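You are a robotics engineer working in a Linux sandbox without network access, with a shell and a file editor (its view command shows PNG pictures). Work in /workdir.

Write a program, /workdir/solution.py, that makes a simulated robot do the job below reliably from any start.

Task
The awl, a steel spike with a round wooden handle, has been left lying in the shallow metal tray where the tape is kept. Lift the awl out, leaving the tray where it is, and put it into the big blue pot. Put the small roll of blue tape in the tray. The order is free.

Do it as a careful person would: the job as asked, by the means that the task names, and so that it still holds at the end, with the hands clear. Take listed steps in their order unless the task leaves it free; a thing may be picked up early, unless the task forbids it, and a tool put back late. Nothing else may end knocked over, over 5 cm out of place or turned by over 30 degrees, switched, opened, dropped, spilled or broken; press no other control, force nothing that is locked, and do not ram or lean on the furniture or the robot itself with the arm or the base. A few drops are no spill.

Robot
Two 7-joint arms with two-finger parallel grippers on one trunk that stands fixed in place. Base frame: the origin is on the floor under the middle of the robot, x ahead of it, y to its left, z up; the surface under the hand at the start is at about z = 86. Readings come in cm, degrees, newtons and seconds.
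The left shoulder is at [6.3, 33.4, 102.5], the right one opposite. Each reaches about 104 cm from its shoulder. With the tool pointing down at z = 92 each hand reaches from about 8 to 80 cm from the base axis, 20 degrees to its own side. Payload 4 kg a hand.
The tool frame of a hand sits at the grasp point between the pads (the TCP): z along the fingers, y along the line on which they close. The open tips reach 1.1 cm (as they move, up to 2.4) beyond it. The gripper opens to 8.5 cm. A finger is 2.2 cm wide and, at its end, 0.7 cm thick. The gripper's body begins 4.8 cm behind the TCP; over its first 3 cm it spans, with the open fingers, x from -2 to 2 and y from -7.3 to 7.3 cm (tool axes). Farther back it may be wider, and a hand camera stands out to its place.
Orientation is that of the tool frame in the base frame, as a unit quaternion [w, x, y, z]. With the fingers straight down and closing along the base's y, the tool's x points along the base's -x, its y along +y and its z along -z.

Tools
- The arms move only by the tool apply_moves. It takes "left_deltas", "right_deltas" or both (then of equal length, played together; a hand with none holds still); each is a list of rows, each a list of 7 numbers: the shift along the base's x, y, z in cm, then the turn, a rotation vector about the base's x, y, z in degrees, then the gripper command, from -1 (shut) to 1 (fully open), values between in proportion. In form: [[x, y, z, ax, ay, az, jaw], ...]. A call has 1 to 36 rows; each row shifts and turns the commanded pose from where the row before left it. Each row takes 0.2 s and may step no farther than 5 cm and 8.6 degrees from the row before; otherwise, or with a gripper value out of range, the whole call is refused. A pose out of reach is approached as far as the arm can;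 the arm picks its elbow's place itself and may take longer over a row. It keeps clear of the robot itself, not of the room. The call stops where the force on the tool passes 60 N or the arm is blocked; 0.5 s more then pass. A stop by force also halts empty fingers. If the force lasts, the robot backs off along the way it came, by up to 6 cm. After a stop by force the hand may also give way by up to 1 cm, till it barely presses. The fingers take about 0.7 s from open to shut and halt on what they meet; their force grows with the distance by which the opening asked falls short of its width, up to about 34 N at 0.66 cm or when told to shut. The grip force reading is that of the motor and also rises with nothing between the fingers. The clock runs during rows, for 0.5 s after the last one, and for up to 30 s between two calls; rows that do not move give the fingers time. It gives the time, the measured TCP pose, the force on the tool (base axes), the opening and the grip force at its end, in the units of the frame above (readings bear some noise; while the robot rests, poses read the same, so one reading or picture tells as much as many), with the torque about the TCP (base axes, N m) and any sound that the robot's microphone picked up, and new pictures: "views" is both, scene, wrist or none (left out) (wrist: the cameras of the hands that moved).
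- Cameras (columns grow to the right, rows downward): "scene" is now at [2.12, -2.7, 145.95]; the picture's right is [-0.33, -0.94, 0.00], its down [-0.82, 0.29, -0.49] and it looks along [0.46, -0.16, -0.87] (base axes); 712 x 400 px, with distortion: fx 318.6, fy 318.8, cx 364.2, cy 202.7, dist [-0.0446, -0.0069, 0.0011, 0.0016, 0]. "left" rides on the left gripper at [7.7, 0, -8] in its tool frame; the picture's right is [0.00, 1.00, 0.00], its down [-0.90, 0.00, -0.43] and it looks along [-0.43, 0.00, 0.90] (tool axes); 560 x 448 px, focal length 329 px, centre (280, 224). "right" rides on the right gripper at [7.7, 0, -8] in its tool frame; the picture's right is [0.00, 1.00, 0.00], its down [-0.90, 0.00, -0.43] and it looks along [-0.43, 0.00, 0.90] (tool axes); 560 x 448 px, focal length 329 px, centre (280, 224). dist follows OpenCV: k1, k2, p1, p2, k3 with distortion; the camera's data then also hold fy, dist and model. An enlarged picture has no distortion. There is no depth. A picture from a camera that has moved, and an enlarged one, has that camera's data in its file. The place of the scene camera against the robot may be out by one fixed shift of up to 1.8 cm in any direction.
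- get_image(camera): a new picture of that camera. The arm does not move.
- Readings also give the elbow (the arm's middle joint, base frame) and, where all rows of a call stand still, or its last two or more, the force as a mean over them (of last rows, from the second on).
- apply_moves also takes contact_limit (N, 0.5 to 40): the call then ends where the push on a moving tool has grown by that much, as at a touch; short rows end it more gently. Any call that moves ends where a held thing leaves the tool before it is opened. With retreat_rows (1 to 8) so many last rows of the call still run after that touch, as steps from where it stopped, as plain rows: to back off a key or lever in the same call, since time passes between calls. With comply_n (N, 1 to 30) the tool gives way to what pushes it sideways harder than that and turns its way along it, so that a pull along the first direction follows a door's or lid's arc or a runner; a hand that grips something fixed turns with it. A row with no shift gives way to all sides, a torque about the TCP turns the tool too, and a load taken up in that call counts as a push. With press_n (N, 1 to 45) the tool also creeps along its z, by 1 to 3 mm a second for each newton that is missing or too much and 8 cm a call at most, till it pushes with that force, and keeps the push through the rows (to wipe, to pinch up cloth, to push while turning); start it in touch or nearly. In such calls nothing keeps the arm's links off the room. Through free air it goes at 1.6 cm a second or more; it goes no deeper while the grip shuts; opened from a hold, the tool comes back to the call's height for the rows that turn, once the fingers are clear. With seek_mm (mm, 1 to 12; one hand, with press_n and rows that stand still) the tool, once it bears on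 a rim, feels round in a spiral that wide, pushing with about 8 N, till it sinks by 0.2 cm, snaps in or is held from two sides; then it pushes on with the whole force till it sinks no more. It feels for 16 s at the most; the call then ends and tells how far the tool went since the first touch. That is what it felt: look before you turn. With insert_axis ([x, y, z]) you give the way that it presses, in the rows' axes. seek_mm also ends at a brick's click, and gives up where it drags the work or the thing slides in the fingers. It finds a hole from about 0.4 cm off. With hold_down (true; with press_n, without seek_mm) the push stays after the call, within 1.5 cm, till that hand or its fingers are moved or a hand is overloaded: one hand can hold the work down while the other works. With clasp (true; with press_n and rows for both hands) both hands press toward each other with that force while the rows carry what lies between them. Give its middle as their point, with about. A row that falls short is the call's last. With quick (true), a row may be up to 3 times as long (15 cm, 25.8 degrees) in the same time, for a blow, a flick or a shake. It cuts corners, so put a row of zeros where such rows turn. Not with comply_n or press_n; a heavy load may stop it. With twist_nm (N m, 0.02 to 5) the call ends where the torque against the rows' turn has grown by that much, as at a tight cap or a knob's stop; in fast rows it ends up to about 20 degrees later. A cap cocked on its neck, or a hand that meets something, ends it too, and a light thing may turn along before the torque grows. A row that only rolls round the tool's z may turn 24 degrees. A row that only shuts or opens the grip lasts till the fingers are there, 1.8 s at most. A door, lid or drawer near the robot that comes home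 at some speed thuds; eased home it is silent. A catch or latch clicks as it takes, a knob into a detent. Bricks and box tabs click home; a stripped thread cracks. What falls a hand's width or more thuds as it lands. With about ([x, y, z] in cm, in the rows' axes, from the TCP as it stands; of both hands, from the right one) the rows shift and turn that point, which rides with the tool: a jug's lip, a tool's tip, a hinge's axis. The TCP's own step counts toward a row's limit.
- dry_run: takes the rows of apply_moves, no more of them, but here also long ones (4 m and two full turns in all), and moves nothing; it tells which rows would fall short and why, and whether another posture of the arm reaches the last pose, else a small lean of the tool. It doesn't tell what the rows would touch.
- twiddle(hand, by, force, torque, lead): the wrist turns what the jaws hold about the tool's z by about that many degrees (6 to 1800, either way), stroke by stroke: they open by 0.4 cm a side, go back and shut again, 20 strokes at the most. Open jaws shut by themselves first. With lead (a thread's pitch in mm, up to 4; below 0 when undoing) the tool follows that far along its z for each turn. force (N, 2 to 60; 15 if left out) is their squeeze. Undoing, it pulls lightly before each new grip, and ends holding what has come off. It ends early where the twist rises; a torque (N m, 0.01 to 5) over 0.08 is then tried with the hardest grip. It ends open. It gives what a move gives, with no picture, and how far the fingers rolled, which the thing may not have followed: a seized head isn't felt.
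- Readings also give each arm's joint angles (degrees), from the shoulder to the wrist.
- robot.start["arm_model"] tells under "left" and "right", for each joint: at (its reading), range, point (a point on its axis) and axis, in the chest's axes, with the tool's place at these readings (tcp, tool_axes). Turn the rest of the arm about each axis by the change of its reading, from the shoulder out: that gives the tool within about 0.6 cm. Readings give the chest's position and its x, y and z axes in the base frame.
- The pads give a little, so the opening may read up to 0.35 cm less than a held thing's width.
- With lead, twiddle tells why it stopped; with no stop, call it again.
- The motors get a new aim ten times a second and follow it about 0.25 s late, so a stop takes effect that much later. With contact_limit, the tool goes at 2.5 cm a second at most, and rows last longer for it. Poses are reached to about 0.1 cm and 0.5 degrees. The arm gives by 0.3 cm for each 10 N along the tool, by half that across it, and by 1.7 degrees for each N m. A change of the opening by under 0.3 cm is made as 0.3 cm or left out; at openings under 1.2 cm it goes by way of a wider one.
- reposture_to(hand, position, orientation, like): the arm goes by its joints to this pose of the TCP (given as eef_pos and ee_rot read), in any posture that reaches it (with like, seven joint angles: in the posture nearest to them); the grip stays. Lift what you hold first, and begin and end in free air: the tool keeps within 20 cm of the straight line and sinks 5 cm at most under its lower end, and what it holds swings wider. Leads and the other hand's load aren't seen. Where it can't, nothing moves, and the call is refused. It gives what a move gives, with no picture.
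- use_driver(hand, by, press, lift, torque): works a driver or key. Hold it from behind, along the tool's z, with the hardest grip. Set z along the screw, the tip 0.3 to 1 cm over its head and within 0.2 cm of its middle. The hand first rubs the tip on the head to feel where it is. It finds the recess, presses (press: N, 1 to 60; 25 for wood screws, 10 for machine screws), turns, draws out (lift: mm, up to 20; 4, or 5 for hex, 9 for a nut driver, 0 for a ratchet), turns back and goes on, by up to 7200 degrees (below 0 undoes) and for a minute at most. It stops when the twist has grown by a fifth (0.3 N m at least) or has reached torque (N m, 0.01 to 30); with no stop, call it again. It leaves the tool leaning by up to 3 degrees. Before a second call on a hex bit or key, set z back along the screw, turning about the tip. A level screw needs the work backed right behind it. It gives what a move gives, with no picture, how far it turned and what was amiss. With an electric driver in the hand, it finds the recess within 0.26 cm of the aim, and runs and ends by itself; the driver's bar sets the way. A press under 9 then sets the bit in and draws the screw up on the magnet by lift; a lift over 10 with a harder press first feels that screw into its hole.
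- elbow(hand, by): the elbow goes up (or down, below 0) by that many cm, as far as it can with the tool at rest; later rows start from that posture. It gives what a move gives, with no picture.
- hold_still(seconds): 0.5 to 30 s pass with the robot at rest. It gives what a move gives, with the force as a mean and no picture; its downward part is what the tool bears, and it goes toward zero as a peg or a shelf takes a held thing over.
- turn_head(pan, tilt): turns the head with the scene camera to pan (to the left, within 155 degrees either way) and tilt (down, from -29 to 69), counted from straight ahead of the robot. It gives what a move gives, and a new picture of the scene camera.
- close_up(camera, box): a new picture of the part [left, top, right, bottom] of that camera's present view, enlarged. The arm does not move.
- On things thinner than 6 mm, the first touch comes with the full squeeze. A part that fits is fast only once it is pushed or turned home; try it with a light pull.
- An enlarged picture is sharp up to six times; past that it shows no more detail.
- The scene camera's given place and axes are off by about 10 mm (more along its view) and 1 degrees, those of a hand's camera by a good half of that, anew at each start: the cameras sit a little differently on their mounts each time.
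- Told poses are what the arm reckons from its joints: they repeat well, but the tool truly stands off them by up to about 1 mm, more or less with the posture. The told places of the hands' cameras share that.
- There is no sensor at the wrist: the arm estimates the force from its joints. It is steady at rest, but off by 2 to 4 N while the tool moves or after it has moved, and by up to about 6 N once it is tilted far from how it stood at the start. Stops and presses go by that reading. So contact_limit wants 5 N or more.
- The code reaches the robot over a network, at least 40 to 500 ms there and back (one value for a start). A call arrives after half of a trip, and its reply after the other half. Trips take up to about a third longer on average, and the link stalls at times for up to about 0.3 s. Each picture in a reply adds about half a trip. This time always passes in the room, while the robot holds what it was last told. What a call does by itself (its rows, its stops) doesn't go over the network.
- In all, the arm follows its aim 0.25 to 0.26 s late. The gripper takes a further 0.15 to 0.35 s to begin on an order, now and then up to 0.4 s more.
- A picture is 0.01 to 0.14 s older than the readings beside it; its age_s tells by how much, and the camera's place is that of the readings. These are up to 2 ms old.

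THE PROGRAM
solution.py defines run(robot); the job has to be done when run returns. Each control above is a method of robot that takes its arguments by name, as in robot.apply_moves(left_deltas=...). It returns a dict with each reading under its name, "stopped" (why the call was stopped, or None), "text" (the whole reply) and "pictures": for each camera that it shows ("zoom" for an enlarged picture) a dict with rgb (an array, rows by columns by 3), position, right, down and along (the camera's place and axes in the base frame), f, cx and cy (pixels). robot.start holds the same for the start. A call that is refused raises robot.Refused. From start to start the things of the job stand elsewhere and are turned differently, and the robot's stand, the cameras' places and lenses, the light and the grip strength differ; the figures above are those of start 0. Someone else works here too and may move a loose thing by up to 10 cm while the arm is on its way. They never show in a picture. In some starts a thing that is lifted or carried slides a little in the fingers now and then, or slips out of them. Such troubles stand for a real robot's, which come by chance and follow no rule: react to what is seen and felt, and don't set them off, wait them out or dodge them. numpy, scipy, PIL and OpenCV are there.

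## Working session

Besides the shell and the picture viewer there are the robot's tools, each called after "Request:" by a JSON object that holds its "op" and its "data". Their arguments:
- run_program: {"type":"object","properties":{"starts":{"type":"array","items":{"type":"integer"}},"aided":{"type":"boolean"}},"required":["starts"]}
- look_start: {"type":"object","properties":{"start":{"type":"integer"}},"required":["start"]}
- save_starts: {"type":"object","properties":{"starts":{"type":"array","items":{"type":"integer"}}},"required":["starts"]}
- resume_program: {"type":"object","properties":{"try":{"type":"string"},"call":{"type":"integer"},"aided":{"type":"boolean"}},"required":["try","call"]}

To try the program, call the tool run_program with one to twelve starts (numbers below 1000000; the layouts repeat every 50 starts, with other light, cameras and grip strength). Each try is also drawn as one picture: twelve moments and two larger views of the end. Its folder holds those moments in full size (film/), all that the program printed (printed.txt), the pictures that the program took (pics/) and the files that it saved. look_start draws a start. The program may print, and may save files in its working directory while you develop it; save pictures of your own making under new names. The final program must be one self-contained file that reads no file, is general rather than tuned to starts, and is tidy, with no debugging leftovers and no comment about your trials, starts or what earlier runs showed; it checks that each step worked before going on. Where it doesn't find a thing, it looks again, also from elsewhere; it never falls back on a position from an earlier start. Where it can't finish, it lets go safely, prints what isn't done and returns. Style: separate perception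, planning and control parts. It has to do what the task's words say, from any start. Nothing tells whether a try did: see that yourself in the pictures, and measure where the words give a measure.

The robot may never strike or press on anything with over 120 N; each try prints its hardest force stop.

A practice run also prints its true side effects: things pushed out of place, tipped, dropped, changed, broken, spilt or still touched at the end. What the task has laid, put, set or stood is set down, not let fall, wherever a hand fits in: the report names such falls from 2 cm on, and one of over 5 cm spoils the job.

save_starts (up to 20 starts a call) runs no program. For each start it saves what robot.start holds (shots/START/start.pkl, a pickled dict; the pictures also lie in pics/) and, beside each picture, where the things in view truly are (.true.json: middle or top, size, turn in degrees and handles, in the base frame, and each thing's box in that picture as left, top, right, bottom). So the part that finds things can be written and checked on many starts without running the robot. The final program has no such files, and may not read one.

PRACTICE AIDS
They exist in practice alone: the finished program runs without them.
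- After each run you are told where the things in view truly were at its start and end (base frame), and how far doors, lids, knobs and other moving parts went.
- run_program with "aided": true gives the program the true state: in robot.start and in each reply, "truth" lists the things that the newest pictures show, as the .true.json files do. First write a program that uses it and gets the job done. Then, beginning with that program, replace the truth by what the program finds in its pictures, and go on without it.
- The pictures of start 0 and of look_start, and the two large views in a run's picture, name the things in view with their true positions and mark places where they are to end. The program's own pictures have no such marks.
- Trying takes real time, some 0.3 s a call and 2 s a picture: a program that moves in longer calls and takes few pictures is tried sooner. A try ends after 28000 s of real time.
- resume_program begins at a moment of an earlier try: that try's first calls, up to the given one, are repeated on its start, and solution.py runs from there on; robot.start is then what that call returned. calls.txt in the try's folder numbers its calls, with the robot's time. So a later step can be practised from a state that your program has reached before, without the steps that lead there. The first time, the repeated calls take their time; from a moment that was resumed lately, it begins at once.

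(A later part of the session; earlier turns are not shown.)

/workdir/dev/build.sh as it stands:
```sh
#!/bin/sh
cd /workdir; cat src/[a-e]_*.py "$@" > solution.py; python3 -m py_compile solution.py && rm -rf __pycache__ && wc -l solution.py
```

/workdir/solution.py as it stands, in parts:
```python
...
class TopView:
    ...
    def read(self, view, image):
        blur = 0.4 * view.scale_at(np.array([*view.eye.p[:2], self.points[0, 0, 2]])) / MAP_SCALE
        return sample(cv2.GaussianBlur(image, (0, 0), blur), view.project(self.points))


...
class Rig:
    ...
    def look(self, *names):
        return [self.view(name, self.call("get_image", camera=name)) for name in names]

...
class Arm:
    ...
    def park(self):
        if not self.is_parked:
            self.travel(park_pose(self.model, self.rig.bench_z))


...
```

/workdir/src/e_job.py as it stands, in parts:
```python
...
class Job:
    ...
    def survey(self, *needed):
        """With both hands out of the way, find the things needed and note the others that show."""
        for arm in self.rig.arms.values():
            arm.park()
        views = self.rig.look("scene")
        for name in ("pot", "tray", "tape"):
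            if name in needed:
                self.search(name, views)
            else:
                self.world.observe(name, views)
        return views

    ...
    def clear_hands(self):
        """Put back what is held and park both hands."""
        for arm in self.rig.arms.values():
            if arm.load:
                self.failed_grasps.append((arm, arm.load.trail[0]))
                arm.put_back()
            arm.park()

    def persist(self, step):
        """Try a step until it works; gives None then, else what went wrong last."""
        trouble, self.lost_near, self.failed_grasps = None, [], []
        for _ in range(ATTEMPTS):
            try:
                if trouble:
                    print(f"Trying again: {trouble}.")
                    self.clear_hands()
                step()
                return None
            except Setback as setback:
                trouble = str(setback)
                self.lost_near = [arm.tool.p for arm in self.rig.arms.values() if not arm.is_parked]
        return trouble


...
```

Request:
{"op": "run_program", "data": {"starts": [268,153,154,155,157,158,159,160,161,162,163,164], "aided": true}}

```text
start 268: the program ran to its end; ended at 103 s after 80 calls; force stops 0; side effects: none; picture: runs/019_start268/film.png
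truly, at the start (base frame, cm): awl middle [34.6, 7.0, 88.1], turned -91.0 degrees; slop pot middle [36.0, -9.3, 91.0], turned -90.0 degrees; insulating tape middle [26.4, 40.2, 86.9], turned 55.0 degrees; scrap tray top [34.0, 10.0, 86.4], turned -90.0 degrees; wire brush middle [49.6, 3.0, 87.8], turned -87.0 degrees; scrap tray middle [34.0, 10.0, 87.1], turned -90.0 degrees; blue mop brush middle [66.4, 6.0, 86.8], turned -86.0 degrees; middle bench drawer middle [40.1, 4.0, 73.9], slid to 0.0 (shut 0.0, open 33.0); mixing cup middle [57.0, -31.0, 89.0], turned -90.0 degrees
truly, at the end (base frame, cm): awl middle [36.0, -9.2, 91.2], turned -74.0 degrees; slop pot middle [36.0, -9.3, 91.0], turned -90.0 degrees; insulating tape middle [34.1, 10.0, 87.3], turned 84.0 degrees; scrap tray top [34.0, 10.0, 86.4], turned -90.0 degrees; water jug middle [57.0, -57.0, 93.2], turned 10.0 degrees; stirring stick middle [54.0, -41.0, 86.1], turned -15.0 degrees; foam offcut middle [50.0, 61.9, 86.5], turned -90.0 degrees; foam offcut middle [46.0, 66.0, 86.5], turned -90.0 degrees; mixing cup middle [57.0, -31.0, 89.0], turned -90.0 degrees; sand pot middle [61.5, 47.5, 89.0], turned -90.0 degrees; right bench drawer middle [40.1, -44.7, 73.9], slid to 0.0 (shut 0.0, open 33.0); left bench drawer middle [40.1, 52.7, 73.9], slid to 0.0 (shut 0.0, open 33.0); foam offcut middle [50.0, 70.0, 86.5], turned -90.0 degrees; scrap tray middle [34.0, 10.0, 87.1], turned -90.0 degrees
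truly, parts that move: middle bench drawer slides from 0 (shut) to 330 (open) mm: 0 at the start, 0 to 0 on the way, 0 at the end; left bench drawer slides from 0 (shut) to 330 (open) mm: 0 at the start, 0 to 0 on the way, 0 at the end; right bench drawer slides from 0 (shut) to 330 (open) mm: 0 at the start, 0 to 0 on the way, 0 at the end
Done: the awl is in the pot and the tape lies in the tray.

start 153: the program ran to its end; ended at 150 s after 127 calls; force stops 0; side effects: none; picture: runs/019_start153/film.png
truly, at the start (base frame, cm): awl middle [44.6, 7.0, 88.1], turned -91.0 degrees; slop pot middle [46.6, -33.0, 91.0], turned -169.0 degrees; insulating tape middle [57.8, 39.5, 86.9], turned -125.0 degrees; scrap tray top [44.0, 10.0, 86.4], turned -90.0 degrees; scrap tray middle [44.0, 10.0, 87.1], turned -90.0 degrees; wire brush middle [59.6, 3.0, 87.8], turned -87.0 degrees
truly, at the end (base frame, cm): awl middle [46.6, -34.5, 91.1], turned -109.0 degrees; slop pot middle [46.6, -34.6, 91.0], turned -160.0 degrees; insulating tape middle [44.0, 10.0, 87.3], turned -114.0 degrees; scrap tray top [44.0, 10.0, 86.4], turned -90.0 degrees; foam offcut middle [56.0, 66.0, 86.5], turned -90.0 degrees; water jug middle [67.0, -57.0, 93.2], turned 10.0 degrees; stirring stick middle [64.0, -41.0, 86.1], turned -15.0 degrees; foam offcut middle [60.0, 61.9, 86.5], turned -90.0 degrees; right bench drawer middle [50.1, -44.7, 73.9], slid to 0.0 (shut 0.0, open 33.0)
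truly, parts that move: middle bench drawer slides from 0 (shut) to 330 (open) mm: 0 at the start, 0 to 0 on the way, 0 at the end; right bench drawer slides from 0 (shut) to 330 (open) mm: 0 at the start, 0 to 0 on the way, 0 at the end; left bench drawer slides from 0 (shut) to 330 (open) mm: 0 at the start, 0 to 0 on the way, 0 at the end
Trying again: the awl slipped out of the fingers.
Trying again: the tape slipped out of the fingers.
Done: the awl is in the pot and the tape lies in the tray.

start 154: the program ran to its end; ended at 137 s after 78 calls; force stops 0; side effects: none; picture: runs/019_start154/film.png
truly, at the start (base frame, cm): awl middle [44.6, 2.0, 88.1], turned -91.0 degrees; slop pot middle [46.1, -30.4, 91.0], turned 177.0 degrees; insulating tape middle [32.3, 20.0, 86.9], turned -3.0 degrees; scrap tray top [44.0, 5.0, 86.4], turned -90.0 degrees; scrap tray middle [44.0, 5.0, 87.1], turned -90.0 degrees; wire brush middle [59.6, -2.0, 87.8], turned -87.0 degrees; middle bench drawer middle [50.1, -1.0, 73.9], slid to 0.0 (shut 0.0, open 33.0)
truly, at the end (base frame, cm): awl middle [46.0, -29.9, 91.2], turned -85.0 degrees; slop pot middle [46.0, -30.0, 91.0], turned 177.0 degrees; insulating tape middle [44.0, 5.0, 87.3], turned -4.0 degrees; scrap tray top [44.0, 5.0, 86.4], turned -90.0 degrees; foam offcut middle [56.0, 61.0, 86.5], turned -90.0 degrees; foam offcut middle [60.0, 56.9, 86.5], turned -90.0 degrees; stirring stick middle [64.0, -46.0, 86.1], turned -15.0 degrees; left bench drawer middle [50.1, 47.7, 73.9], slid to 0.0 (shut 0.0, open 33.0)
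truly, parts that move: middle bench drawer slides from 0 (shut) to 330 (open) mm: 0 at the start, 0 to 0 on the way, 0 at the end; left bench drawer slides from 0 (shut) to 330 (open) mm: 0 at the start, 0 to 0 on the way, 0 at the end; right bench drawer slides from 0 (shut) to 330 (open) mm: 0 at the start, 0 to 0 on the way, 0 at the end
Done: the awl is in the pot and the tape lies in the tray.

start 155: the program ran to its end; ended at 105 s after 78 calls; force stops 0; side effects: none; picture: runs/019_start155/film.png
truly, at the start (base frame, cm): awl middle [39.6, -3.0, 88.1], turned -91.0 degrees; slop pot middle [39.8, -33.9, 91.0], turned -161.0 degrees; insulating tape middle [34.9, 12.2, 86.9], turned -165.0 degrees; scrap tray top [39.0, 0.0, 86.4], turned -90.0 degrees; scrap tray middle [39.0, 0.0, 87.1], turned -90.0 degrees; wire brush middle [54.6, -7.0, 87.8], turned -87.0 degrees; sponge middle [70.0, 14.0, 87.6]; blue mop brush middle [71.4, -4.0, 86.8], turned -86.0 degrees; middle bench drawer middle [45.1, -6.0, 73.9], slid to 0.0 (shut 0.0, open 33.0); mixing cup middle [62.0, -41.0, 89.0], turned -90.0 degrees
truly, at the end (base frame, cm): awl middle [39.6, -33.8, 91.2], turned -86.0 degrees; slop pot middle [39.8, -34.0, 91.0], turned -161.0 degrees; insulating tape middle [39.0, 0.1, 87.3], turned -120.0 degrees; scrap tray top [39.0, 0.0, 86.4], turned -90.0 degrees; foam offcut middle [51.0, 56.0, 86.5], turned -90.0 degrees; foam offcut middle [55.0, 51.9, 86.5], turned -90.0 degrees; foam offcut middle [55.0, 60.0, 86.5], turned -90.0 degrees; stirring stick middle [59.0, -51.0, 86.1], turned -15.0 degrees; mixing cup middle [62.0, -41.0, 89.0], turned -90.0 degrees; left bench drawer middle [45.1, 42.7, 73.9],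 slid to 0.0 (shut 0.0, open 33.0); right bench drawer middle [45.1, -54.7, 73.9], slid to 0.0 (shut 0.0, open 33.0); water jug middle [62.0, -67.0, 93.2], turned 10.0 degrees
truly, parts that move: middle bench drawer slides from 0 (shut) to 330 (open) mm: 0 at the start, 0 to 0 on the way, 0 at the end; left bench drawer slides from 0 (shut) to 330 (open) mm: 0 at the start, 0 to 0 on the way, 0 at the end; right bench drawer slides from 0 (shut) to 330 (open) mm: 0 at the start, 0 to 0 on the way, 0 at the end
Done: the awl is in the pot and the tape lies in the tray.

start 157: the program ran to its end; ended at 136 s after 87 calls; force stops 0; side effects: none; picture: runs/019_start157/film.png
truly, at the start (base frame, cm): awl middle [44.6, 2.0, 88.1], turned -91.0 degrees; slop pot middle [37.6, -27.3, 91.0], turned -129.0 degrees; insulating tape middle [43.6, 37.8, 86.9], turned -166.0 degrees; scrap tray top [44.0, 5.0, 86.4], turned -90.0 degrees; scrap tray middle [44.0, 5.0, 87.1], turned -90.0 degrees; wire brush middle [59.6, -2.0, 87.8], turned -87.0 degrees
truly, at the end (base frame, cm): awl middle [37.6, -27.2, 91.2], turned -90.0 degrees; slop pot middle [37.6, -27.3, 91.0], turned -129.0 degrees; insulating tape middle [43.9, 4.9, 87.3], turned -136.0 degrees; scrap tray top [44.0, 5.0, 86.4], turned -90.0 degrees; foam offcut middle [56.0, 61.0, 86.5], turned -90.0 degrees; foam offcut middle [60.0, 56.9, 86.5], turned -90.0 degrees; stirring stick middle [64.0, -46.0, 86.1], turned -15.0 degrees; left bench drawer middle [50.1, 47.7, 73.9], slid to 0.0 (shut 0.0, open 33.0)
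truly, parts that move: left bench drawer slides from 0 (shut) to 330 (open) mm: 0 at the start, 0 to 0 on the way, 0 at the end; right bench drawer slides from 0 (shut) to 330 (open) mm: 0 at the start, 0 to 0 on the way, 0 at the end; middle bench drawer slides from 0 (shut) to 330 (open) mm: 0 at the start, 0 to 0 on the way, 0 at the end
Done: the awl is in the pot and the tape lies in the tray.

start 158: the program ran to its end; ended at 116 s after 84 calls; force stops 0; side effects: none; picture: runs/019_start158/film.png
truly, at the start (base frame, cm): awl middle [34.6, -3.0, 88.1], turned -91.0 degrees; slop pot middle [24.8, -38.6, 91.0], turned -177.0 degrees; insulating tape middle [26.6, 31.5, 86.9], turned -114.0 degrees; scrap tray top [34.0, 0.0, 86.4], turned -90.0 degrees; scrap tray middle [34.0, 0.0, 87.1], turned -90.0 degrees; wire brush middle [49.6, -7.0, 87.8], turned -87.0 degrees; mixing cup middle [57.0, -41.0, 89.0], turned -90.0 degrees; sponge middle [65.0, 14.0, 87.6]; stirring stick middle [54.0, -51.0, 86.1], turned -15.0 degrees; blue mop brush middle [66.4, -4.0, 86.8], turned -86.0 degrees; wash pot middle [70.0, -40.0, 88.3], turned -90.0 degrees; water jug middle [57.0, -67.0, 93.2], turned 10.0 degrees; middle bench drawer middle [40.1, -6.0, 73.9], slid to 0.0 (shut 0.0, open 33.0); sanding block middle [69.0, -53.0, 87.5], turned -8.0 degrees; green paint brush middle [79.0, -3.1, 86.6], turned -126.0 degrees; craft mat middle [78.8, 0.4, 86.1], turned -90.0 degrees
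truly, at the end (base frame, cm): awl middle [24.9, -38.4, 91.2], turned -93.0 degrees; slop pot middle [24.7, -38.5, 91.0], turned -178.0 degrees; insulating tape middle [34.0, 0.0, 87.3], turned -69.0 degrees; scrap tray top [34.0, 0.0, 86.4], turned -90.0 degrees; foam offcut middle [46.0, 56.0, 86.5], turned -90.0 degrees; foam offcut middle [50.0, 51.9, 86.5], turned -90.0 degrees; mixing cup middle [57.0, -41.0, 89.0], turned -90.0 degrees; foam offcut middle [50.0, 60.0, 86.5], turned -90.0 degrees; stirring stick middle [54.0, -51.0, 86.1], turned -15.0 degrees; water jug middle [57.0, -67.0, 93.2], turned 10.0 degrees; sand pot middle [61.5, 37.5, 89.0], turned -90.0 degrees; left bench drawer middle [40.1, 42.7, 73.9], slid to 0.0 (shut 0.0, open 33.0); right bench drawer middle [40.1, -54.7, 73.9], slid to 0.0 (shut 0.0, open 33.0)
truly, parts that move: middle bench drawer slides from 0 (shut) to 330 (open) mm: 0 at the start, 0 to 0 on the way, 0 at the end; left bench drawer slides from 0 (shut) to 330 (open) mm: 0 at the start, 0 to 0 on the way, 0 at the end; right bench drawer slides from 0 (shut) to 330 (open) mm: 0 at the start, 0 to 0 on the way, 0 at the end
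Done: the awl is in the pot and the tape lies in the tray.

start 159: the program ran to its end; ended at 128 s after 87 calls; force stops 0; side effects: none; picture: runs/019_start159/film.png
truly, at the start (base frame, cm): awl middle [34.6, -3.0, 88.1], turned -91.0 degrees; slop pot middle [38.2, -21.5, 91.0], turned 73.0 degrees; insulating tape middle [23.9, 21.6, 86.9], turned 33.0 degrees; scrap tray top [34.0, 0.0, 86.4], turned -90.0 degrees; scrap tray middle [34.0, 0.0, 87.1], turned -90.0 degrees; wire brush middle [49.6, -7.0, 87.8], turned -87.0 degrees; sponge middle [65.0, 14.0, 87.6]; blue mop brush middle [66.4, -4.0, 86.8], turned -86.0 degrees; middle bench drawer middle [40.1, -6.0, 73.9], slid to 0.0 (shut 0.0, open 33.0)
truly, at the end (base frame, cm): awl middle [38.1, -21.5, 91.2], turned -86.0 degrees; slop pot middle [38.2, -21.6, 91.0], turned 73.0 degrees; insulating tape middle [33.9, -0.1, 87.3], turned 17.0 degrees; scrap tray top [34.0, 0.0, 86.4], turned -90.0 degrees; foam offcut middle [46.0, 56.0, 86.5], turned -90.0 degrees; foam offcut middle [50.0, 51.9, 86.5], turned -90.0 degrees; mixing cup middle [57.0, -41.0, 89.0], turned -90.0 degrees; stirring stick middle [54.0, -51.0, 86.1], turned -15.0 degrees; foam offcut middle [50.0, 60.0, 86.5], turned -90.0 degrees; water jug middle [57.0, -67.0, 93.2], turned 10.0 degrees; sand pot middle [61.5, 37.5, 89.0], turned -90.0 degrees; left bench drawer middle [40.1, 42.7, 73.9], slid to 0.0 (shut 0.0, open 33.0); right bench drawer middle [40.1, -54.7, 73.9], slid to 0.0 (shut 0.0, open 33.0)
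truly, parts that move: middle bench drawer slides from 0 (shut) to 330 (open) mm: 0 at the start, 0 to 0 on the way, 0 at the end; left bench drawer slides from 0 (shut) to 330 (open) mm: 0 at the start, 0 to 0 on the way, 0 at the end; right bench drawer slides from 0 (shut) to 330 (open) mm: 0 at the start, 0 to 0 on the way, 0 at the end
Done: the awl is in the pot and the tape lies in the tray.

start 160: the program ran to its end; ended at 100 s after 78 calls; force stops 0; side effects: none; picture: runs/019_start160/film.png
truly, at the start (base frame, cm): awl middle [39.6, 2.0, 88.1], turned -91.0 degrees; slop pot middle [37.4, -18.4, 91.0], turned -131.0 degrees; insulating tape middle [49.9, 18.1, 86.9], turned -11.0 degrees; scrap tray top [39.0, 5.0, 86.4], turned -90.0 degrees; scrap tray middle [39.0, 5.0, 87.1], turned -90.0 degrees; wire brush middle [54.6, -2.0, 87.8], turned -87.0 degrees; middle bench drawer middle [45.1, -1.0, 73.9], slid to 0.0 (shut 0.0, open 33.0); mixing cup middle [62.0, -36.0, 89.0], turned -90.0 degrees
truly, at the end (base frame, cm): awl middle [37.3, -18.4, 91.2], turned -87.0 degrees; slop pot middle [37.4, -18.6, 91.0], turned -131.0 degrees; insulating tape middle [38.9, 4.9, 87.3], turned -41.0 degrees; scrap tray top [39.0, 5.0, 86.4], turned -90.0 degrees; foam offcut middle [51.0, 61.0, 86.5], turned -90.0 degrees; foam offcut middle [55.0, 56.9, 86.5], turned -90.0 degrees; stirring stick middle [59.0, -46.0, 86.1], turned -15.0 degrees; mixing cup middle [62.0, -36.0, 89.0], turned -90.0 degrees; water jug middle [62.0, -62.0, 93.2], turned 10.0 degrees; foam offcut middle [55.0, 65.0, 86.5], turned -90.0 degrees; left bench drawer middle [45.1, 47.7, 73.9], slid to 0.0 (shut 0.0, open 33.0); right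 bench drawer middle [45.1, -49.7, 73.9], slid to 0.0 (shut 0.0, open 33.0); sand pot middle [66.5, 42.5, 89.0], turned -90.0 degrees
truly, parts that move: middle bench drawer slides from 0 (shut) to 330 (open) mm: 0 at the start, 0 to 0 on the way, 0 at the end; left bench drawer slides from 0 (shut) to 330 (open) mm: 0 at the start, 0 to 0 on the way, 0 at the end; right bench drawer slides from 0 (shut) to 330 (open) mm: 0 at the start, 0 to 0 on the way, 0 at the end
Done: the awl is in the pot and the tape lies in the tray.

start 161: the program ran to its end; ended at 148 s after 100 calls; force stops 0; side effects: none; picture: runs/019_start161/film.png
truly, at the start (base frame, cm): awl middle [34.6, -3.0, 88.1], turned -91.0 degrees; slop pot middle [34.1, -46.5, 91.0], turned 34.0 degrees; insulating tape middle [38.6, 29.1, 86.9], turned -12.0 degrees; scrap tray top [34.0, 0.0, 86.4], turned -90.0 degrees; wire brush middle [49.6, -7.0, 87.8], turned -87.0 degrees; scrap tray middle [34.0, 0.0, 87.1], turned -90.0 degrees; mixing cup middle [57.0, -41.0, 89.0], turned -90.0 degrees; stirring stick middle [54.0, -51.0, 86.1], turned -15.0 degrees; blue mop brush middle [66.4, -4.0, 86.8], turned -86.0 degrees; sponge middle [65.0, 14.0, 87.6]; water jug middle [57.0, -67.0, 93.2], turned 10.0 degrees; wash pot middle [70.0, -40.0, 88.3], turned -90.0 degrees; sanding block middle [69.0, -53.0, 87.5], turned -8.0 degrees; middle bench drawer middle [40.1, -6.0, 73.9], slid to 0.0 (shut 0.0, open 33.0); right bench drawer middle [40.1, -54.7, 73.9], slid to 0.0 (shut 0.0, open 33.0); green paint brush middle [79.0, -3.1, 86.6], turned -126.0 degrees
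truly, at the end (base frame, cm): awl middle [34.1, -46.4, 91.1], turned -120.0 degrees; slop pot middle [34.1, -46.5, 91.0], turned 34.0 degrees; insulating tape middle [34.0, -0.2, 87.3], turned -14.0 degrees; scrap tray top [34.0, 0.0, 86.4], turned -90.0 degrees; foam offcut middle [46.0, 56.0, 86.5], turned -90.0 degrees; foam offcut middle [50.0, 51.9, 86.5], turned -90.0 degrees; mixing cup middle [57.0, -41.0, 89.0], turned -90.0 degrees; stirring stick middle [54.0, -51.0, 86.1], turned -15.0 degrees; foam offcut middle [50.0, 60.0, 86.5], turned -90.0 degrees; water jug middle [57.0, -67.0, 93.2], turned 10.0 degrees; sand pot middle [61.5, 37.5, 89.0], turned -90.0 degrees; left bench drawer middle [40.1, 42.7, 73.9], slid to 0.0 (shut 0.0, open 33.0); right bench drawer middle [40.1, -54.7, 73.9], slid to 0.0 (shut 0.0, open 33.0)
truly, parts that move: middle bench drawer slides from 0 (shut) to 330 (open) mm: 0 at the start, 0 to 0 on the way, 0 at the end; right bench drawer slides from 0 (shut) to 330 (open) mm: 0 at the start, 0 to 0 on the way, 0 at the end; left bench drawer slides from 0 (shut) to 330 (open) mm: 0 at the start, 0 to 0 on the way, 0 at the end
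Trying again: the awl slipped out of the fingers.
Done: the awl is in the pot and the tape lies in the tray.

start 162: the program ran to its end; ended at 99 s after 78 calls; force stops 0; side effects: none; picture: runs/019_start162/film.png
truly, at the start (base frame, cm): awl middle [39.6, 2.0, 88.1], turned -91.0 degrees; slop pot middle [48.2, -27.0, 91.0], turned -128.0 degrees; insulating tape middle [28.4, 19.0, 86.9], turned -160.0 degrees; scrap tray top [39.0, 5.0, 86.4], turned -90.0 degrees; scrap tray middle [39.0, 5.0, 87.1], turned -90.0 degrees; wire brush middle [54.6, -2.0, 87.8], turned -87.0 degrees; middle bench drawer middle [45.1, -1.0, 73.9], slid to 0.0 (shut 0.0, open 33.0); sponge middle [70.0, 19.0, 87.6]
truly, at the end (base frame, cm): awl middle [48.2, -27.1, 91.2], turned -86.0 degrees; slop pot middle [48.2, -27.2, 91.0], turned -128.0 degrees; insulating tape middle [39.0, 5.0, 87.3], turned -145.0 degrees; scrap tray top [39.0, 5.0, 86.4], turned -90.0 degrees; foam offcut middle [51.0, 61.0, 86.5], turned -90.0 degrees; foam offcut middle [55.0, 56.9, 86.5], turned -90.0 degrees; stirring stick middle [59.0, -46.0, 86.1], turned -15.0 degrees; mixing cup middle [62.0, -36.0, 89.0], turned -90.0 degrees; water jug middle [62.0, -62.0, 93.2], turned 10.0 degrees; foam offcut middle [55.0, 65.0, 86.5], turned -90.0 degrees; left bench drawer middle [45.1, 47.7, 73.9], slid to 0.0 (shut 0.0, open 33.0); right bench drawer middle [45.1, -49.7, 73.9], slid to 0.0 (shut 0.0, open 33.0); sand pot middle [66.5, 42.5, 89.0], turned -90.0 degrees
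truly, parts that move: middle bench drawer slides from 0 (shut) to 330 (open) mm: 0 at the start, 0 to 0 on the way, 0 at the end; left bench drawer slides from 0 (shut) to 330 (open) mm: 0 at the start, 0 to 0 on the way, 0 at the end; right bench drawer slides from 0 (shut) to 330 (open) mm: 0 at the start, 0 to 0 on the way, 0 at the end
Done: the awl is in the pot and the tape lies in the tray.

start 163: the program ran to its end; ended at 115 s after 78 calls; force stops 0; side effects: none; picture: runs/019_start163/film.png
truly, at the start (base frame, cm): awl middle [39.6, 2.0, 88.1], turned -91.0 degrees; slop pot middle [34.0, -36.0, 91.0], turned -71.0 degrees; insulating tape middle [37.9, 21.1, 86.9], turned 150.0 degrees; scrap tray top [39.0, 5.0, 86.4], turned -90.0 degrees; scrap tray middle [39.0, 5.0, 87.1], turned -90.0 degrees; mixing cup middle [62.0, -36.0, 89.0], turned -90.0 degrees; wire brush middle [54.6, -2.0, 87.8], turned -87.0 degrees; stirring stick middle [59.0, -46.0, 86.1], turned -15.0 degrees
truly, at the end (base frame, cm): awl middle [34.1, -36.0, 91.2], turned -92.0 degrees; slop pot middle [34.0, -36.1, 91.0], turned -72.0 degrees; insulating tape middle [39.0, 5.0, 87.3], turned 150.0 degrees; scrap tray top [39.0, 5.0, 86.4], turned -90.0 degrees; foam offcut middle [51.0, 61.0, 86.5], turned -90.0 degrees; foam offcut middle [55.0, 56.9, 86.5], turned -90.0 degrees; stirring stick middle [59.0, -46.0, 86.1], turned -15.0 degrees; mixing cup middle [62.0, -36.0, 89.0], turned -90.0 degrees; water jug middle [62.0, -62.0, 93.2], turned 10.0 degrees; foam offcut middle [55.0, 65.0, 86.5], turned -90.0 degrees; left bench drawer middle [45.1, 47.7, 73.9], slid to 0.0 (shut 0.0, open 33.0); right bench drawer middle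 [45.1, -49.7, 73.9], slid to 0.0 (shut 0.0, open 33.0); sand pot middle [66.5, 42.5, 89.0], turned -90.0 degrees
truly, parts that move: left bench drawer slides from 0 (shut) to 330 (open) mm: 0 at the start, 0 to 0 on the way, 0 at the end; right bench drawer slides from 0 (shut) to 330 (open) mm: 0 at the start, 0 to 0 on the way, 0 at the end; middle bench drawer slides from 0 (shut) to 330 (open) mm: 0 at the start, 0 to 0 on the way, 0 at the end
Done: the awl is in the pot and the tape lies in the tray.

start 164: the program ran to its end; ended at 118 s after 78 calls; force stops 0; side effects: none; picture: runs/019_start164/film.png
truly, at the start (base frame, cm): awl middle [44.6, 2.0, 88.1], turned -91.0 degrees; slop pot middle [53.7, -35.2, 91.0], turned -76.0 degrees; insulating tape middle [36.7, 19.3, 86.9], turned 125.0 degrees; scrap tray top [44.0, 5.0, 86.4], turned -90.0 degrees; scrap tray middle [44.0, 5.0, 87.1], turned -90.0 degrees; wire brush middle [59.6, -2.0, 87.8], turned -87.0 degrees; middle bench drawer middle [50.1, -1.0, 73.9], slid to 0.0 (shut 0.0, open 33.0)
truly, at the end (base frame, cm): awl middle [53.7, -35.1, 91.2], turned -90.0 degrees; slop pot middle [53.7, -35.2, 91.0], turned -76.0 degrees; insulating tape middle [44.0, 4.9, 87.3], turned 156.0 degrees; scrap tray top [44.0, 5.0, 86.4], turned -90.0 degrees; foam offcut middle [56.0, 61.0, 86.5], turned -90.0 degrees; foam offcut middle [60.0, 56.9, 86.5], turned -90.0 degrees; left bench drawer middle [50.1, 47.7, 73.9], slid to 0.0 (shut 0.0, open 33.0)
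truly, parts that move: middle bench drawer slides from 0 (shut) to 330 (open) mm: 0 at the start, 0 to 0 on the way, 0 at the end; left bench drawer slides from 0 (shut) to 330 (open) mm: 0 at the start, 0 to 0 on the way, 0 at the end; right bench drawer slides from 0 (shut) to 330 (open) mm: 0 at the start, 0 to 0 on the way, 0 at the end
Done: the awl is in the pot and the tape lies in the tray.
```

```bash
cd /workdir && python3 dev/sum.py 019; python3 dev/show.py 019_start153 29 72 | cut -c1-230; echo; python3 dev/show.py 019_start161 29 60 | cut -c1-230
```

```text
019_start153 127 z85.97 pot0.87 tray0.74 tape0.72 awl0.9 | 33:STOP(set_down) stopped in row 19 (right hand): the held thing lef; 34:Trying again: the awl slipped out of the fingers.; 86:STOP(set_down) stopped in row 11 (left hand): the held thing left; 87:Trying again: the tape slipped out of the fingers.; 119:STOP(lower) stopped in row 12 (left hand): the force on the to
019_start154 78 z85.93 pot0.9 tray0.82 tape0.92 awl0.92 | 
019_start155 78 z85.89 pot0.9 tray0.81 tape0.88 awl0.95 | 70:STOP(lower) stopped in row 12 (left hand): the force on the to
019_start157 87 z85.98 pot0.97 tray0.77 tape0.89 awl0.92 | 
019_start158 84 z86.01 pot0.97 tray0.78 tape0.86 awl0.93 | 36:slid awl [0.45, 0.02, -0.21] [-0.0, 27.0, -0.0]
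019_start159 87 z86.05 pot0.93 tray0.8 tape0.73 awl0.89 | 36:slid awl [0.55, -0.02, -0.02] [0.0, 3.0, -0.0]
019_start160 78 z86.00 pot0.91 tray0.78 tape0.95 awl0.95 | 
019_start161 100 z86.11 pot0.95 tray0.81 tape0.91 awl0.92 | 33:STOP(set_down) stopped in row 1 (right hand): the held thing left; 34:Trying again: the awl slipped out of the fingers.
019_start162 78 z85.99 pot0.97 tray0.79 tape0.9 awl0.93 | 
019_start163 78 z86.12 pot0.85 tray0.82 tape0.98 awl0.94 | 
019_start164 78 z85.95 pot0.94 tray0.76 tape0.86 awl0.94 | 70:STOP(lower) stopped in row 12 (left hand): the force on the to
019_start268 80 z85.99 pot0.95 tray0.74 tape0.86 awl0.94 | 72:STOP(lower) stopped in row 11 (left hand): the force on the to
30 apply_mov take>grip>set_opening t37.9 r [44.4 11.4 89.1] w2.55 F[0 1 1] q[51 53 -6 52 12 85 32] 
31 apply_mov take>move t39.4 r [44.4 11.4 93.9] w2.55 F[ 1  0 -2] q[51 52 -6 47 12 92 33] 
33 apply_mov set_down>move t43.7 r [ 45.8 -15.3 102.6] w0.00 F[ 0 -2  0] q[-10  17 -20  98 -24  64  91] stopped in row 19 (right hand): the held thing left the tool; the commanded pose is now the measured one
34 apply_mov set_down>move>set_opening t45.3 r [ 45.8 -15.3 102.6] w2.60 F[ 0 -2  0] q[-10  17 -20  98 -24  64  91] 
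       PRINT Trying again: the awl slipped out of the fingers.
36 apply_mov park>travel>move t47.8 r [ 30. -44. 114.] w8.53 F[0 0 0] q[-27  -7  -2  96   0  91  75] 
37 look scene [awl [44.6, -22.5, 86.8] -108.0 52] [pot [46.6, -34.6, 91.0] -160.0 0] [tape [57.8, 39.5, 86.9] -125.0 0]
       find pot 1 ([46.48, -34.54, 85.97], 'x', [1.0, 0.0, 0.0], 's0.92 v1.00') 0.0s
       find tray 1 ([44.0, 10.07, 85.97], 'x', [-0.01, 1.0, 0.0], 's0.75 v1.00') 0.0s
       find tape 1 ([57.84, 39.55, 87.0], 'x', [-0.05, -0.05, 1.0], 's1.00 v1.00') 0.0s
       find pot 1 ([46.48, -34.54, 85.97], 'x', [1.0, 0.0, 0.0], 's0.92 v1.00') 0.0s
39 apply_mov search_awl>look_down_at>bring_up>travel>move t52.7 r [ 45.8 -15.3 108.9] w8.53 F[-1 -1  0] q[  6  19 -26  78   8  85  43] 
40 look right [tray [44.0, 10.0, 87.1] -90.0 0]
       find awl 1 ([45.75, -18.47, 87.35], 'x', [-0.31, -0.95, -0.11], 's0.94 v1.00') 1.4s
42 apply_mov take>hover>bring_up>travel>move t56.8 r [ 45.7 -18.4 103. ] w8.53 F[-1  0 -2] q[  2  19 -25  89   8  74  44] 
43 look scene
44 look right
       find awl 2 ([45.76, -18.54, 87.14], 'x', [-0.31, -0.95, -0.1], 's0.96 v1.00') 0.0s
       find tray 2 ([44.01, 10.06, 85.97], 'x', [-0.0, 1.0, 0.0], 's0.75 v1.00') 0.0s
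46 apply_mov take>hover>move t59.1 r [ 45.7 -18.5  92. ] w4.99 F[ 0  0 -1] q[  2  26 -25 102  12  55  40] 
47 look scene
48 look right
       find awl 2 ([45.76, -18.64, 86.96], 'x', [-0.31, -0.95, -0.08], 's0.90 v1.00') 0.0s
49 apply_mov take>grip>move t60.2 r [ 45.8 -18.8  91.6] w4.99 F[0 0 0] q[  1  26 -25 102  12  54  41] 
50 apply_mov take>grip>feel_towards t62.4 r [ 45.8 -18.6  88.5] w4.99 F[-1 -1  2] q[  2  28 -24 105  14  49  39] 
51 apply_mov take>grip>set_opening t64.5 r [ 45.8 -18.6  88.6] w2.55 F[ 1 -2  0] q[  3  28 -24 104  14  50  39] 
52 apply_mov take>move t65.9 r [ 45.8 -18.7  93.3] w2.55 F[-1  0 -3] q[  2  24 -25 101  12  57  41] 
54 apply_mov set_down>move t69.5 r [ 47.3 -31.7 109.4] w2.55 F[-2 -3 -1] q[-46  18 -22  96 -40  80 112] 
55 look scene [awl [46.9, -33.3, 105.2] -104.0 68]
56 look right [awl [46.9, -33.2, 105.3] -104.0 68]
57 look scene
       in hand awl ([46.9, -33.04, 105.35], 'shift', [-0.14, -0.06, -0.05], 'turn', [-0.0, 1.0, 0.0], 's0.89 v0.95')
       find pot 3 ([46.46, -34.51, 85.97], 'x', [1.0, 0.0, 0.0], 's0.92 v1.00') 0.1s
58 apply_mov set_down>lower>move t70.6 r [ 47.2 -31.7 109.3] w2.55 F[-1 -4  0] q[-46  18 -22  96 -39  80 111] 
59 apply_mov set_down>lower>feel_towards t76.0 r [ 47.2 -31.7  99.8] w2.55 F[-2 -2  1] q[-45  25 -21 106 -40  67 121] 
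60 look scene [awl [46.8, -33.3, 95.6] -105.0 68]
61 look right
62 look scene [awl [46.8, -33.3, 95.7] -105.0 68]
       in hand awl ([46.75, -33.07, 95.73], 'shift', [0.05, -0.0, -0.02], 'turn', [-0.0, -1.0, -0.0], 's0.92 v0.95')
       find pot 3 ([46.49, -34.55, 85.97], 'x', [1.0, 0.0, 0.0], 's0.87 v0.64') 0.1s
63 apply_mov set_down>lower>feel_towards t78.9 r [ 47.  -32.8  96.3] w2.55 F[-1 -3 -1] q[-46  29 -21 108 -40  63 126] 
64 apply_mov set_down>release>set_opening t80.5 r [ 47.  -32.8  96.3] w3.51 F[-1 -3  0] q[-46  29 -21 108 -40  63 126] 
65 apply_mov set_down>move t81.6 r [ 46.4 -34.9  98.4] w3.51 F[-1 -2 -2] q[-49  27 -20 105 -38  68 125] 
66 apply_mov look_down_at>bring_up>travel>rise>move t84.4 r [ 46.5 -34.9 103. ] w3.51 F[ 0 -1 -2] q[-16  15 -17  92   4  73  73] 
68 apply_mov look_down_at>bring_up>travel>move t86.1 r [ 46.5 -34.5 109. ] w8.53 F[ 0  0 -1] q[-12  14 -13  83   3  84  47] 
69 look right [awl [46.6, -34.5, 91.1] -109.0 62]
       find pot 1 ([46.57, -34.5, 85.97], 'x', [1.0, 0.0, 0.0], 's1.00 v1.00') 0.0s
71 apply_mov survey>park>travel>move t87.8 r [ 29.9 -44.  113.9] w8.53 F[-1  0  1] q[-27  -7  -1  96   0  91  75] 
72 look scene
       find pot 1 ([46.47, -34.48, 85.97], 'x', [1.0, 0.0, 0.0], 's0.93 v1.00') 0.0s
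       find tray 1 ([43.99, 10.04, 85.97], 'x', [-0.0, 1.0, 0.0], 's0.74 v1.00') 0.0s
       find tape 1 ([57.84, 39.54, 86.99], 'x', [-0.06, -0.05, 1.0], 's1.00 v1.00') 0.0s

30 apply_mov take>grip>set_opening t54.6 r [34.4  1.5 89.2] w2.57 F[ 0 -1  1] q[ 48  36 -12  87  14  70  24] 
31 apply_mov take>move t56.0 r [34.3  1.5 94.1] w2.57 F[ 0 -1  0] q[ 48  33 -12  84  14  77  25] 
33 apply_mov set_down>move t56.7 r [34.3  1.5 94. ] w0.00 F[ 0 -1  1] q[ 48  33 -12  84  14  77  25] stopped in row 1 (right hand): the held thing left the tool; the commanded pose is now the measured one
34 apply_mov set_down>move>set_opening t58.6 r [34.3  1.5 94. ] w2.61 F[ 0 -1  1] q[ 48  33 -12  84  14  77  25] 
       PRINT Trying again: the awl slipped out of the fingers.
35 apply_mov park>travel>rise>move t60.4 r [ 34.3   1.5 103.1] w2.61 F[1 0 0] q[ 40  20 -16  85   6  75  33] 
37 apply_mov park>travel>move t63.8 r [ 29.9 -44.  114. ] w8.51 F[ 0 -1  0] q[ 1 -8 22 96  3 92 70] 
38 look scene [awl [34.1, -4.8, 88.3] -93.0 11] [pot [34.1, -46.5, 91.0] 34.0 0] [tape [38.6, 29.1, 86.9] -12.0 0]
       find pot 1 ([34.03, -46.4, 86.11], 'x', [1.0, 0.0, 0.0], 's1.00 v1.00') 0.0s
       find tray 1 ([33.97, -0.06, 86.11], 'x', [0.0, 1.0, 0.0], 's0.81 v1.00') 0.0s
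       find tape 1 ([38.57, 29.07, 87.07], 'x', [0.01, 0.01, 1.0], 's1.00 v1.00') 0.0s
       find pot 1 ([34.03, -46.4, 86.11], 'x', [1.0, 0.0, 0.0], 's1.00 v1.00') 0.0s
40 apply_mov search_awl>look_down_at>bring_up>travel>move t69.3 r [ 34.4  -0.7 109.2] w8.51 F[ 1 -1  1] q[ 38  17 -15  79   4  85  46] 
41 look right [tray [34.0, 0.0, 87.1] -90.0 0]
       find awl 1 ([34.18, -0.67, 87.83], 'x', [-0.07, -0.99, 0.13], 's0.96 v1.00') 1.3s
43 apply_mov take>hover>bring_up>travel>move t73.3 r [ 34.2  -0.4 103.1] w8.51 F[ 0 -1  1] q[ 39  19 -13  87   4  75  33] 
44 look scene
45 look right
       find awl 2 ([34.2, -0.65, 87.87], 'x', [-0.07, -0.99, 0.15], 's0.96 v1.00') 0.0s
       find tray 2 ([33.85, -0.03, 86.11], 'x', [0.0, 1.0, 0.0], 's0.86 v1.00') 0.0s
47 apply_mov take>hover>move t76.3 r [34.2 -0.2 92.8] w3.27 F[0 0 0] q[ 48  32 -11  88  13  73  23] 
48 look scene
49 look right
       find awl 2 ([34.19, -0.69, 87.8], 'x', [-0.07, -0.99, 0.15], 's0.94 v1.00') 0.0s
50 apply_mov take>grip>move t77.9 r [34.2 -0.3 92.3] w3.27 F[-1  0  0] q[ 47  32 -11  88  13  72  24] 
51 apply_mov take>grip>feel_towards t80.3 r [34.2 -0.3 89.2] w3.27 F[-1 -1  1] q[ 47  35 -11  91  14  68  23] 
52 apply_mov take>grip>set_opening t81.9 r [34.2 -0.3 89.2] w2.57 F[-1 -1  1] q[ 47  35 -11  91  14  68  23] 
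53 apply_mov take>move t84.1 r [34.2 -0.2 94. ] w2.57 F[ 0 -1 -1] q[ 47  31 -11  87  13  75  24] 
55 apply_mov set_down>move t91.0 r [ 35.4 -44.  109.6] w2.57 F[ 1 -1  0] q[-18  12  50 107 -44 100 137] 
56 look scene [awl [34.8, -45.3, 105.2] -118.0 54]
57 look right
58 look scene
       in hand awl ([34.83, -45.21, 105.32], 'shift', [0.06, 0.0, -0.0], 'turn', [-0.0, 2.0, 0.0], 's0.93 v0.99')
       find pot 3 ([34.05, -46.37, 86.11], 'x', [1.0, 0.0, 0.0], 's1.00 v1.00') 0.1s
59 apply_mov set_down>lower>move t92.6 r [ 35.5 -43.9 109.5] w2.57 F[ 0 -1  0] q[-17  11  50 106 -43  98 134] 
60 apply_mov set_down>lower>feel_towards t98.2 r [ 35.4 -43.9 100.2] w2.57 F[-1 -1  0] q[-22  20  47 117 -46  89 150] 
61 look scene [awl [34.7, -45.3, 95.9] -119.0 53]
```

```bash
cd /workdir && python3 - <<'E'
p='/workdir/src/e_job.py'; s=open(p).read()
old='''        for arm in self.rig.arms.values():
            arm.park()
        views = self.rig.look("scene")
'''
new='''        self.clear_hands()
        views = self.rig.look("scene")
'''
assert s.count(old)==1
open(p,'w').write(s.replace(old,new))
E
dev/build.sh && cp -r src src_v5 && awk 'length>120' solution.py | wc -l; grep -nE "truth|pickle|open\(|import |print\(|TODO|start[0-9]|trial" solution.py; python3 -m pyflakes solution.py 2>&1 | head; sed -n '/^def run/,$p' solution.py
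```

```text
1411 solution.py
0
6:from collections import namedtuple
7:from copy import copy
8:from functools import lru_cache
9:from itertools import combinations, product
11:import cv2
12:import numpy as np
13:from scipy.optimize import least_squares
14:from scipy.spatial import ConvexHull
15:from scipy.spatial.transform import Rotation
1391:                    print(f"Trying again: {trouble}.")
1409:            print(f"Not done: {what} ({trouble}).")
1411:        print("Done: the awl is in the pot and the tape lies in the tray.")
python3.13: No module named pyflakes
def run(robot):
    job = Job(robot)
    unready = job.persist(job.get_ready)
    troubles = {"the awl is not in the pot": unready or job.persist(job.awl_into_pot),
                "the tape is not in the tray": unready or job.persist(job.tape_into_tray),
                "the hands are not clear": job.persist(job.clear_hands)}
    for what, trouble in troubles.items():
        if trouble:
            print(f"Not done: {what} ({trouble}).")
    if not any(troubles.values()):
        print("Done: the awl is in the pot and the tape lies in the tray.")
```

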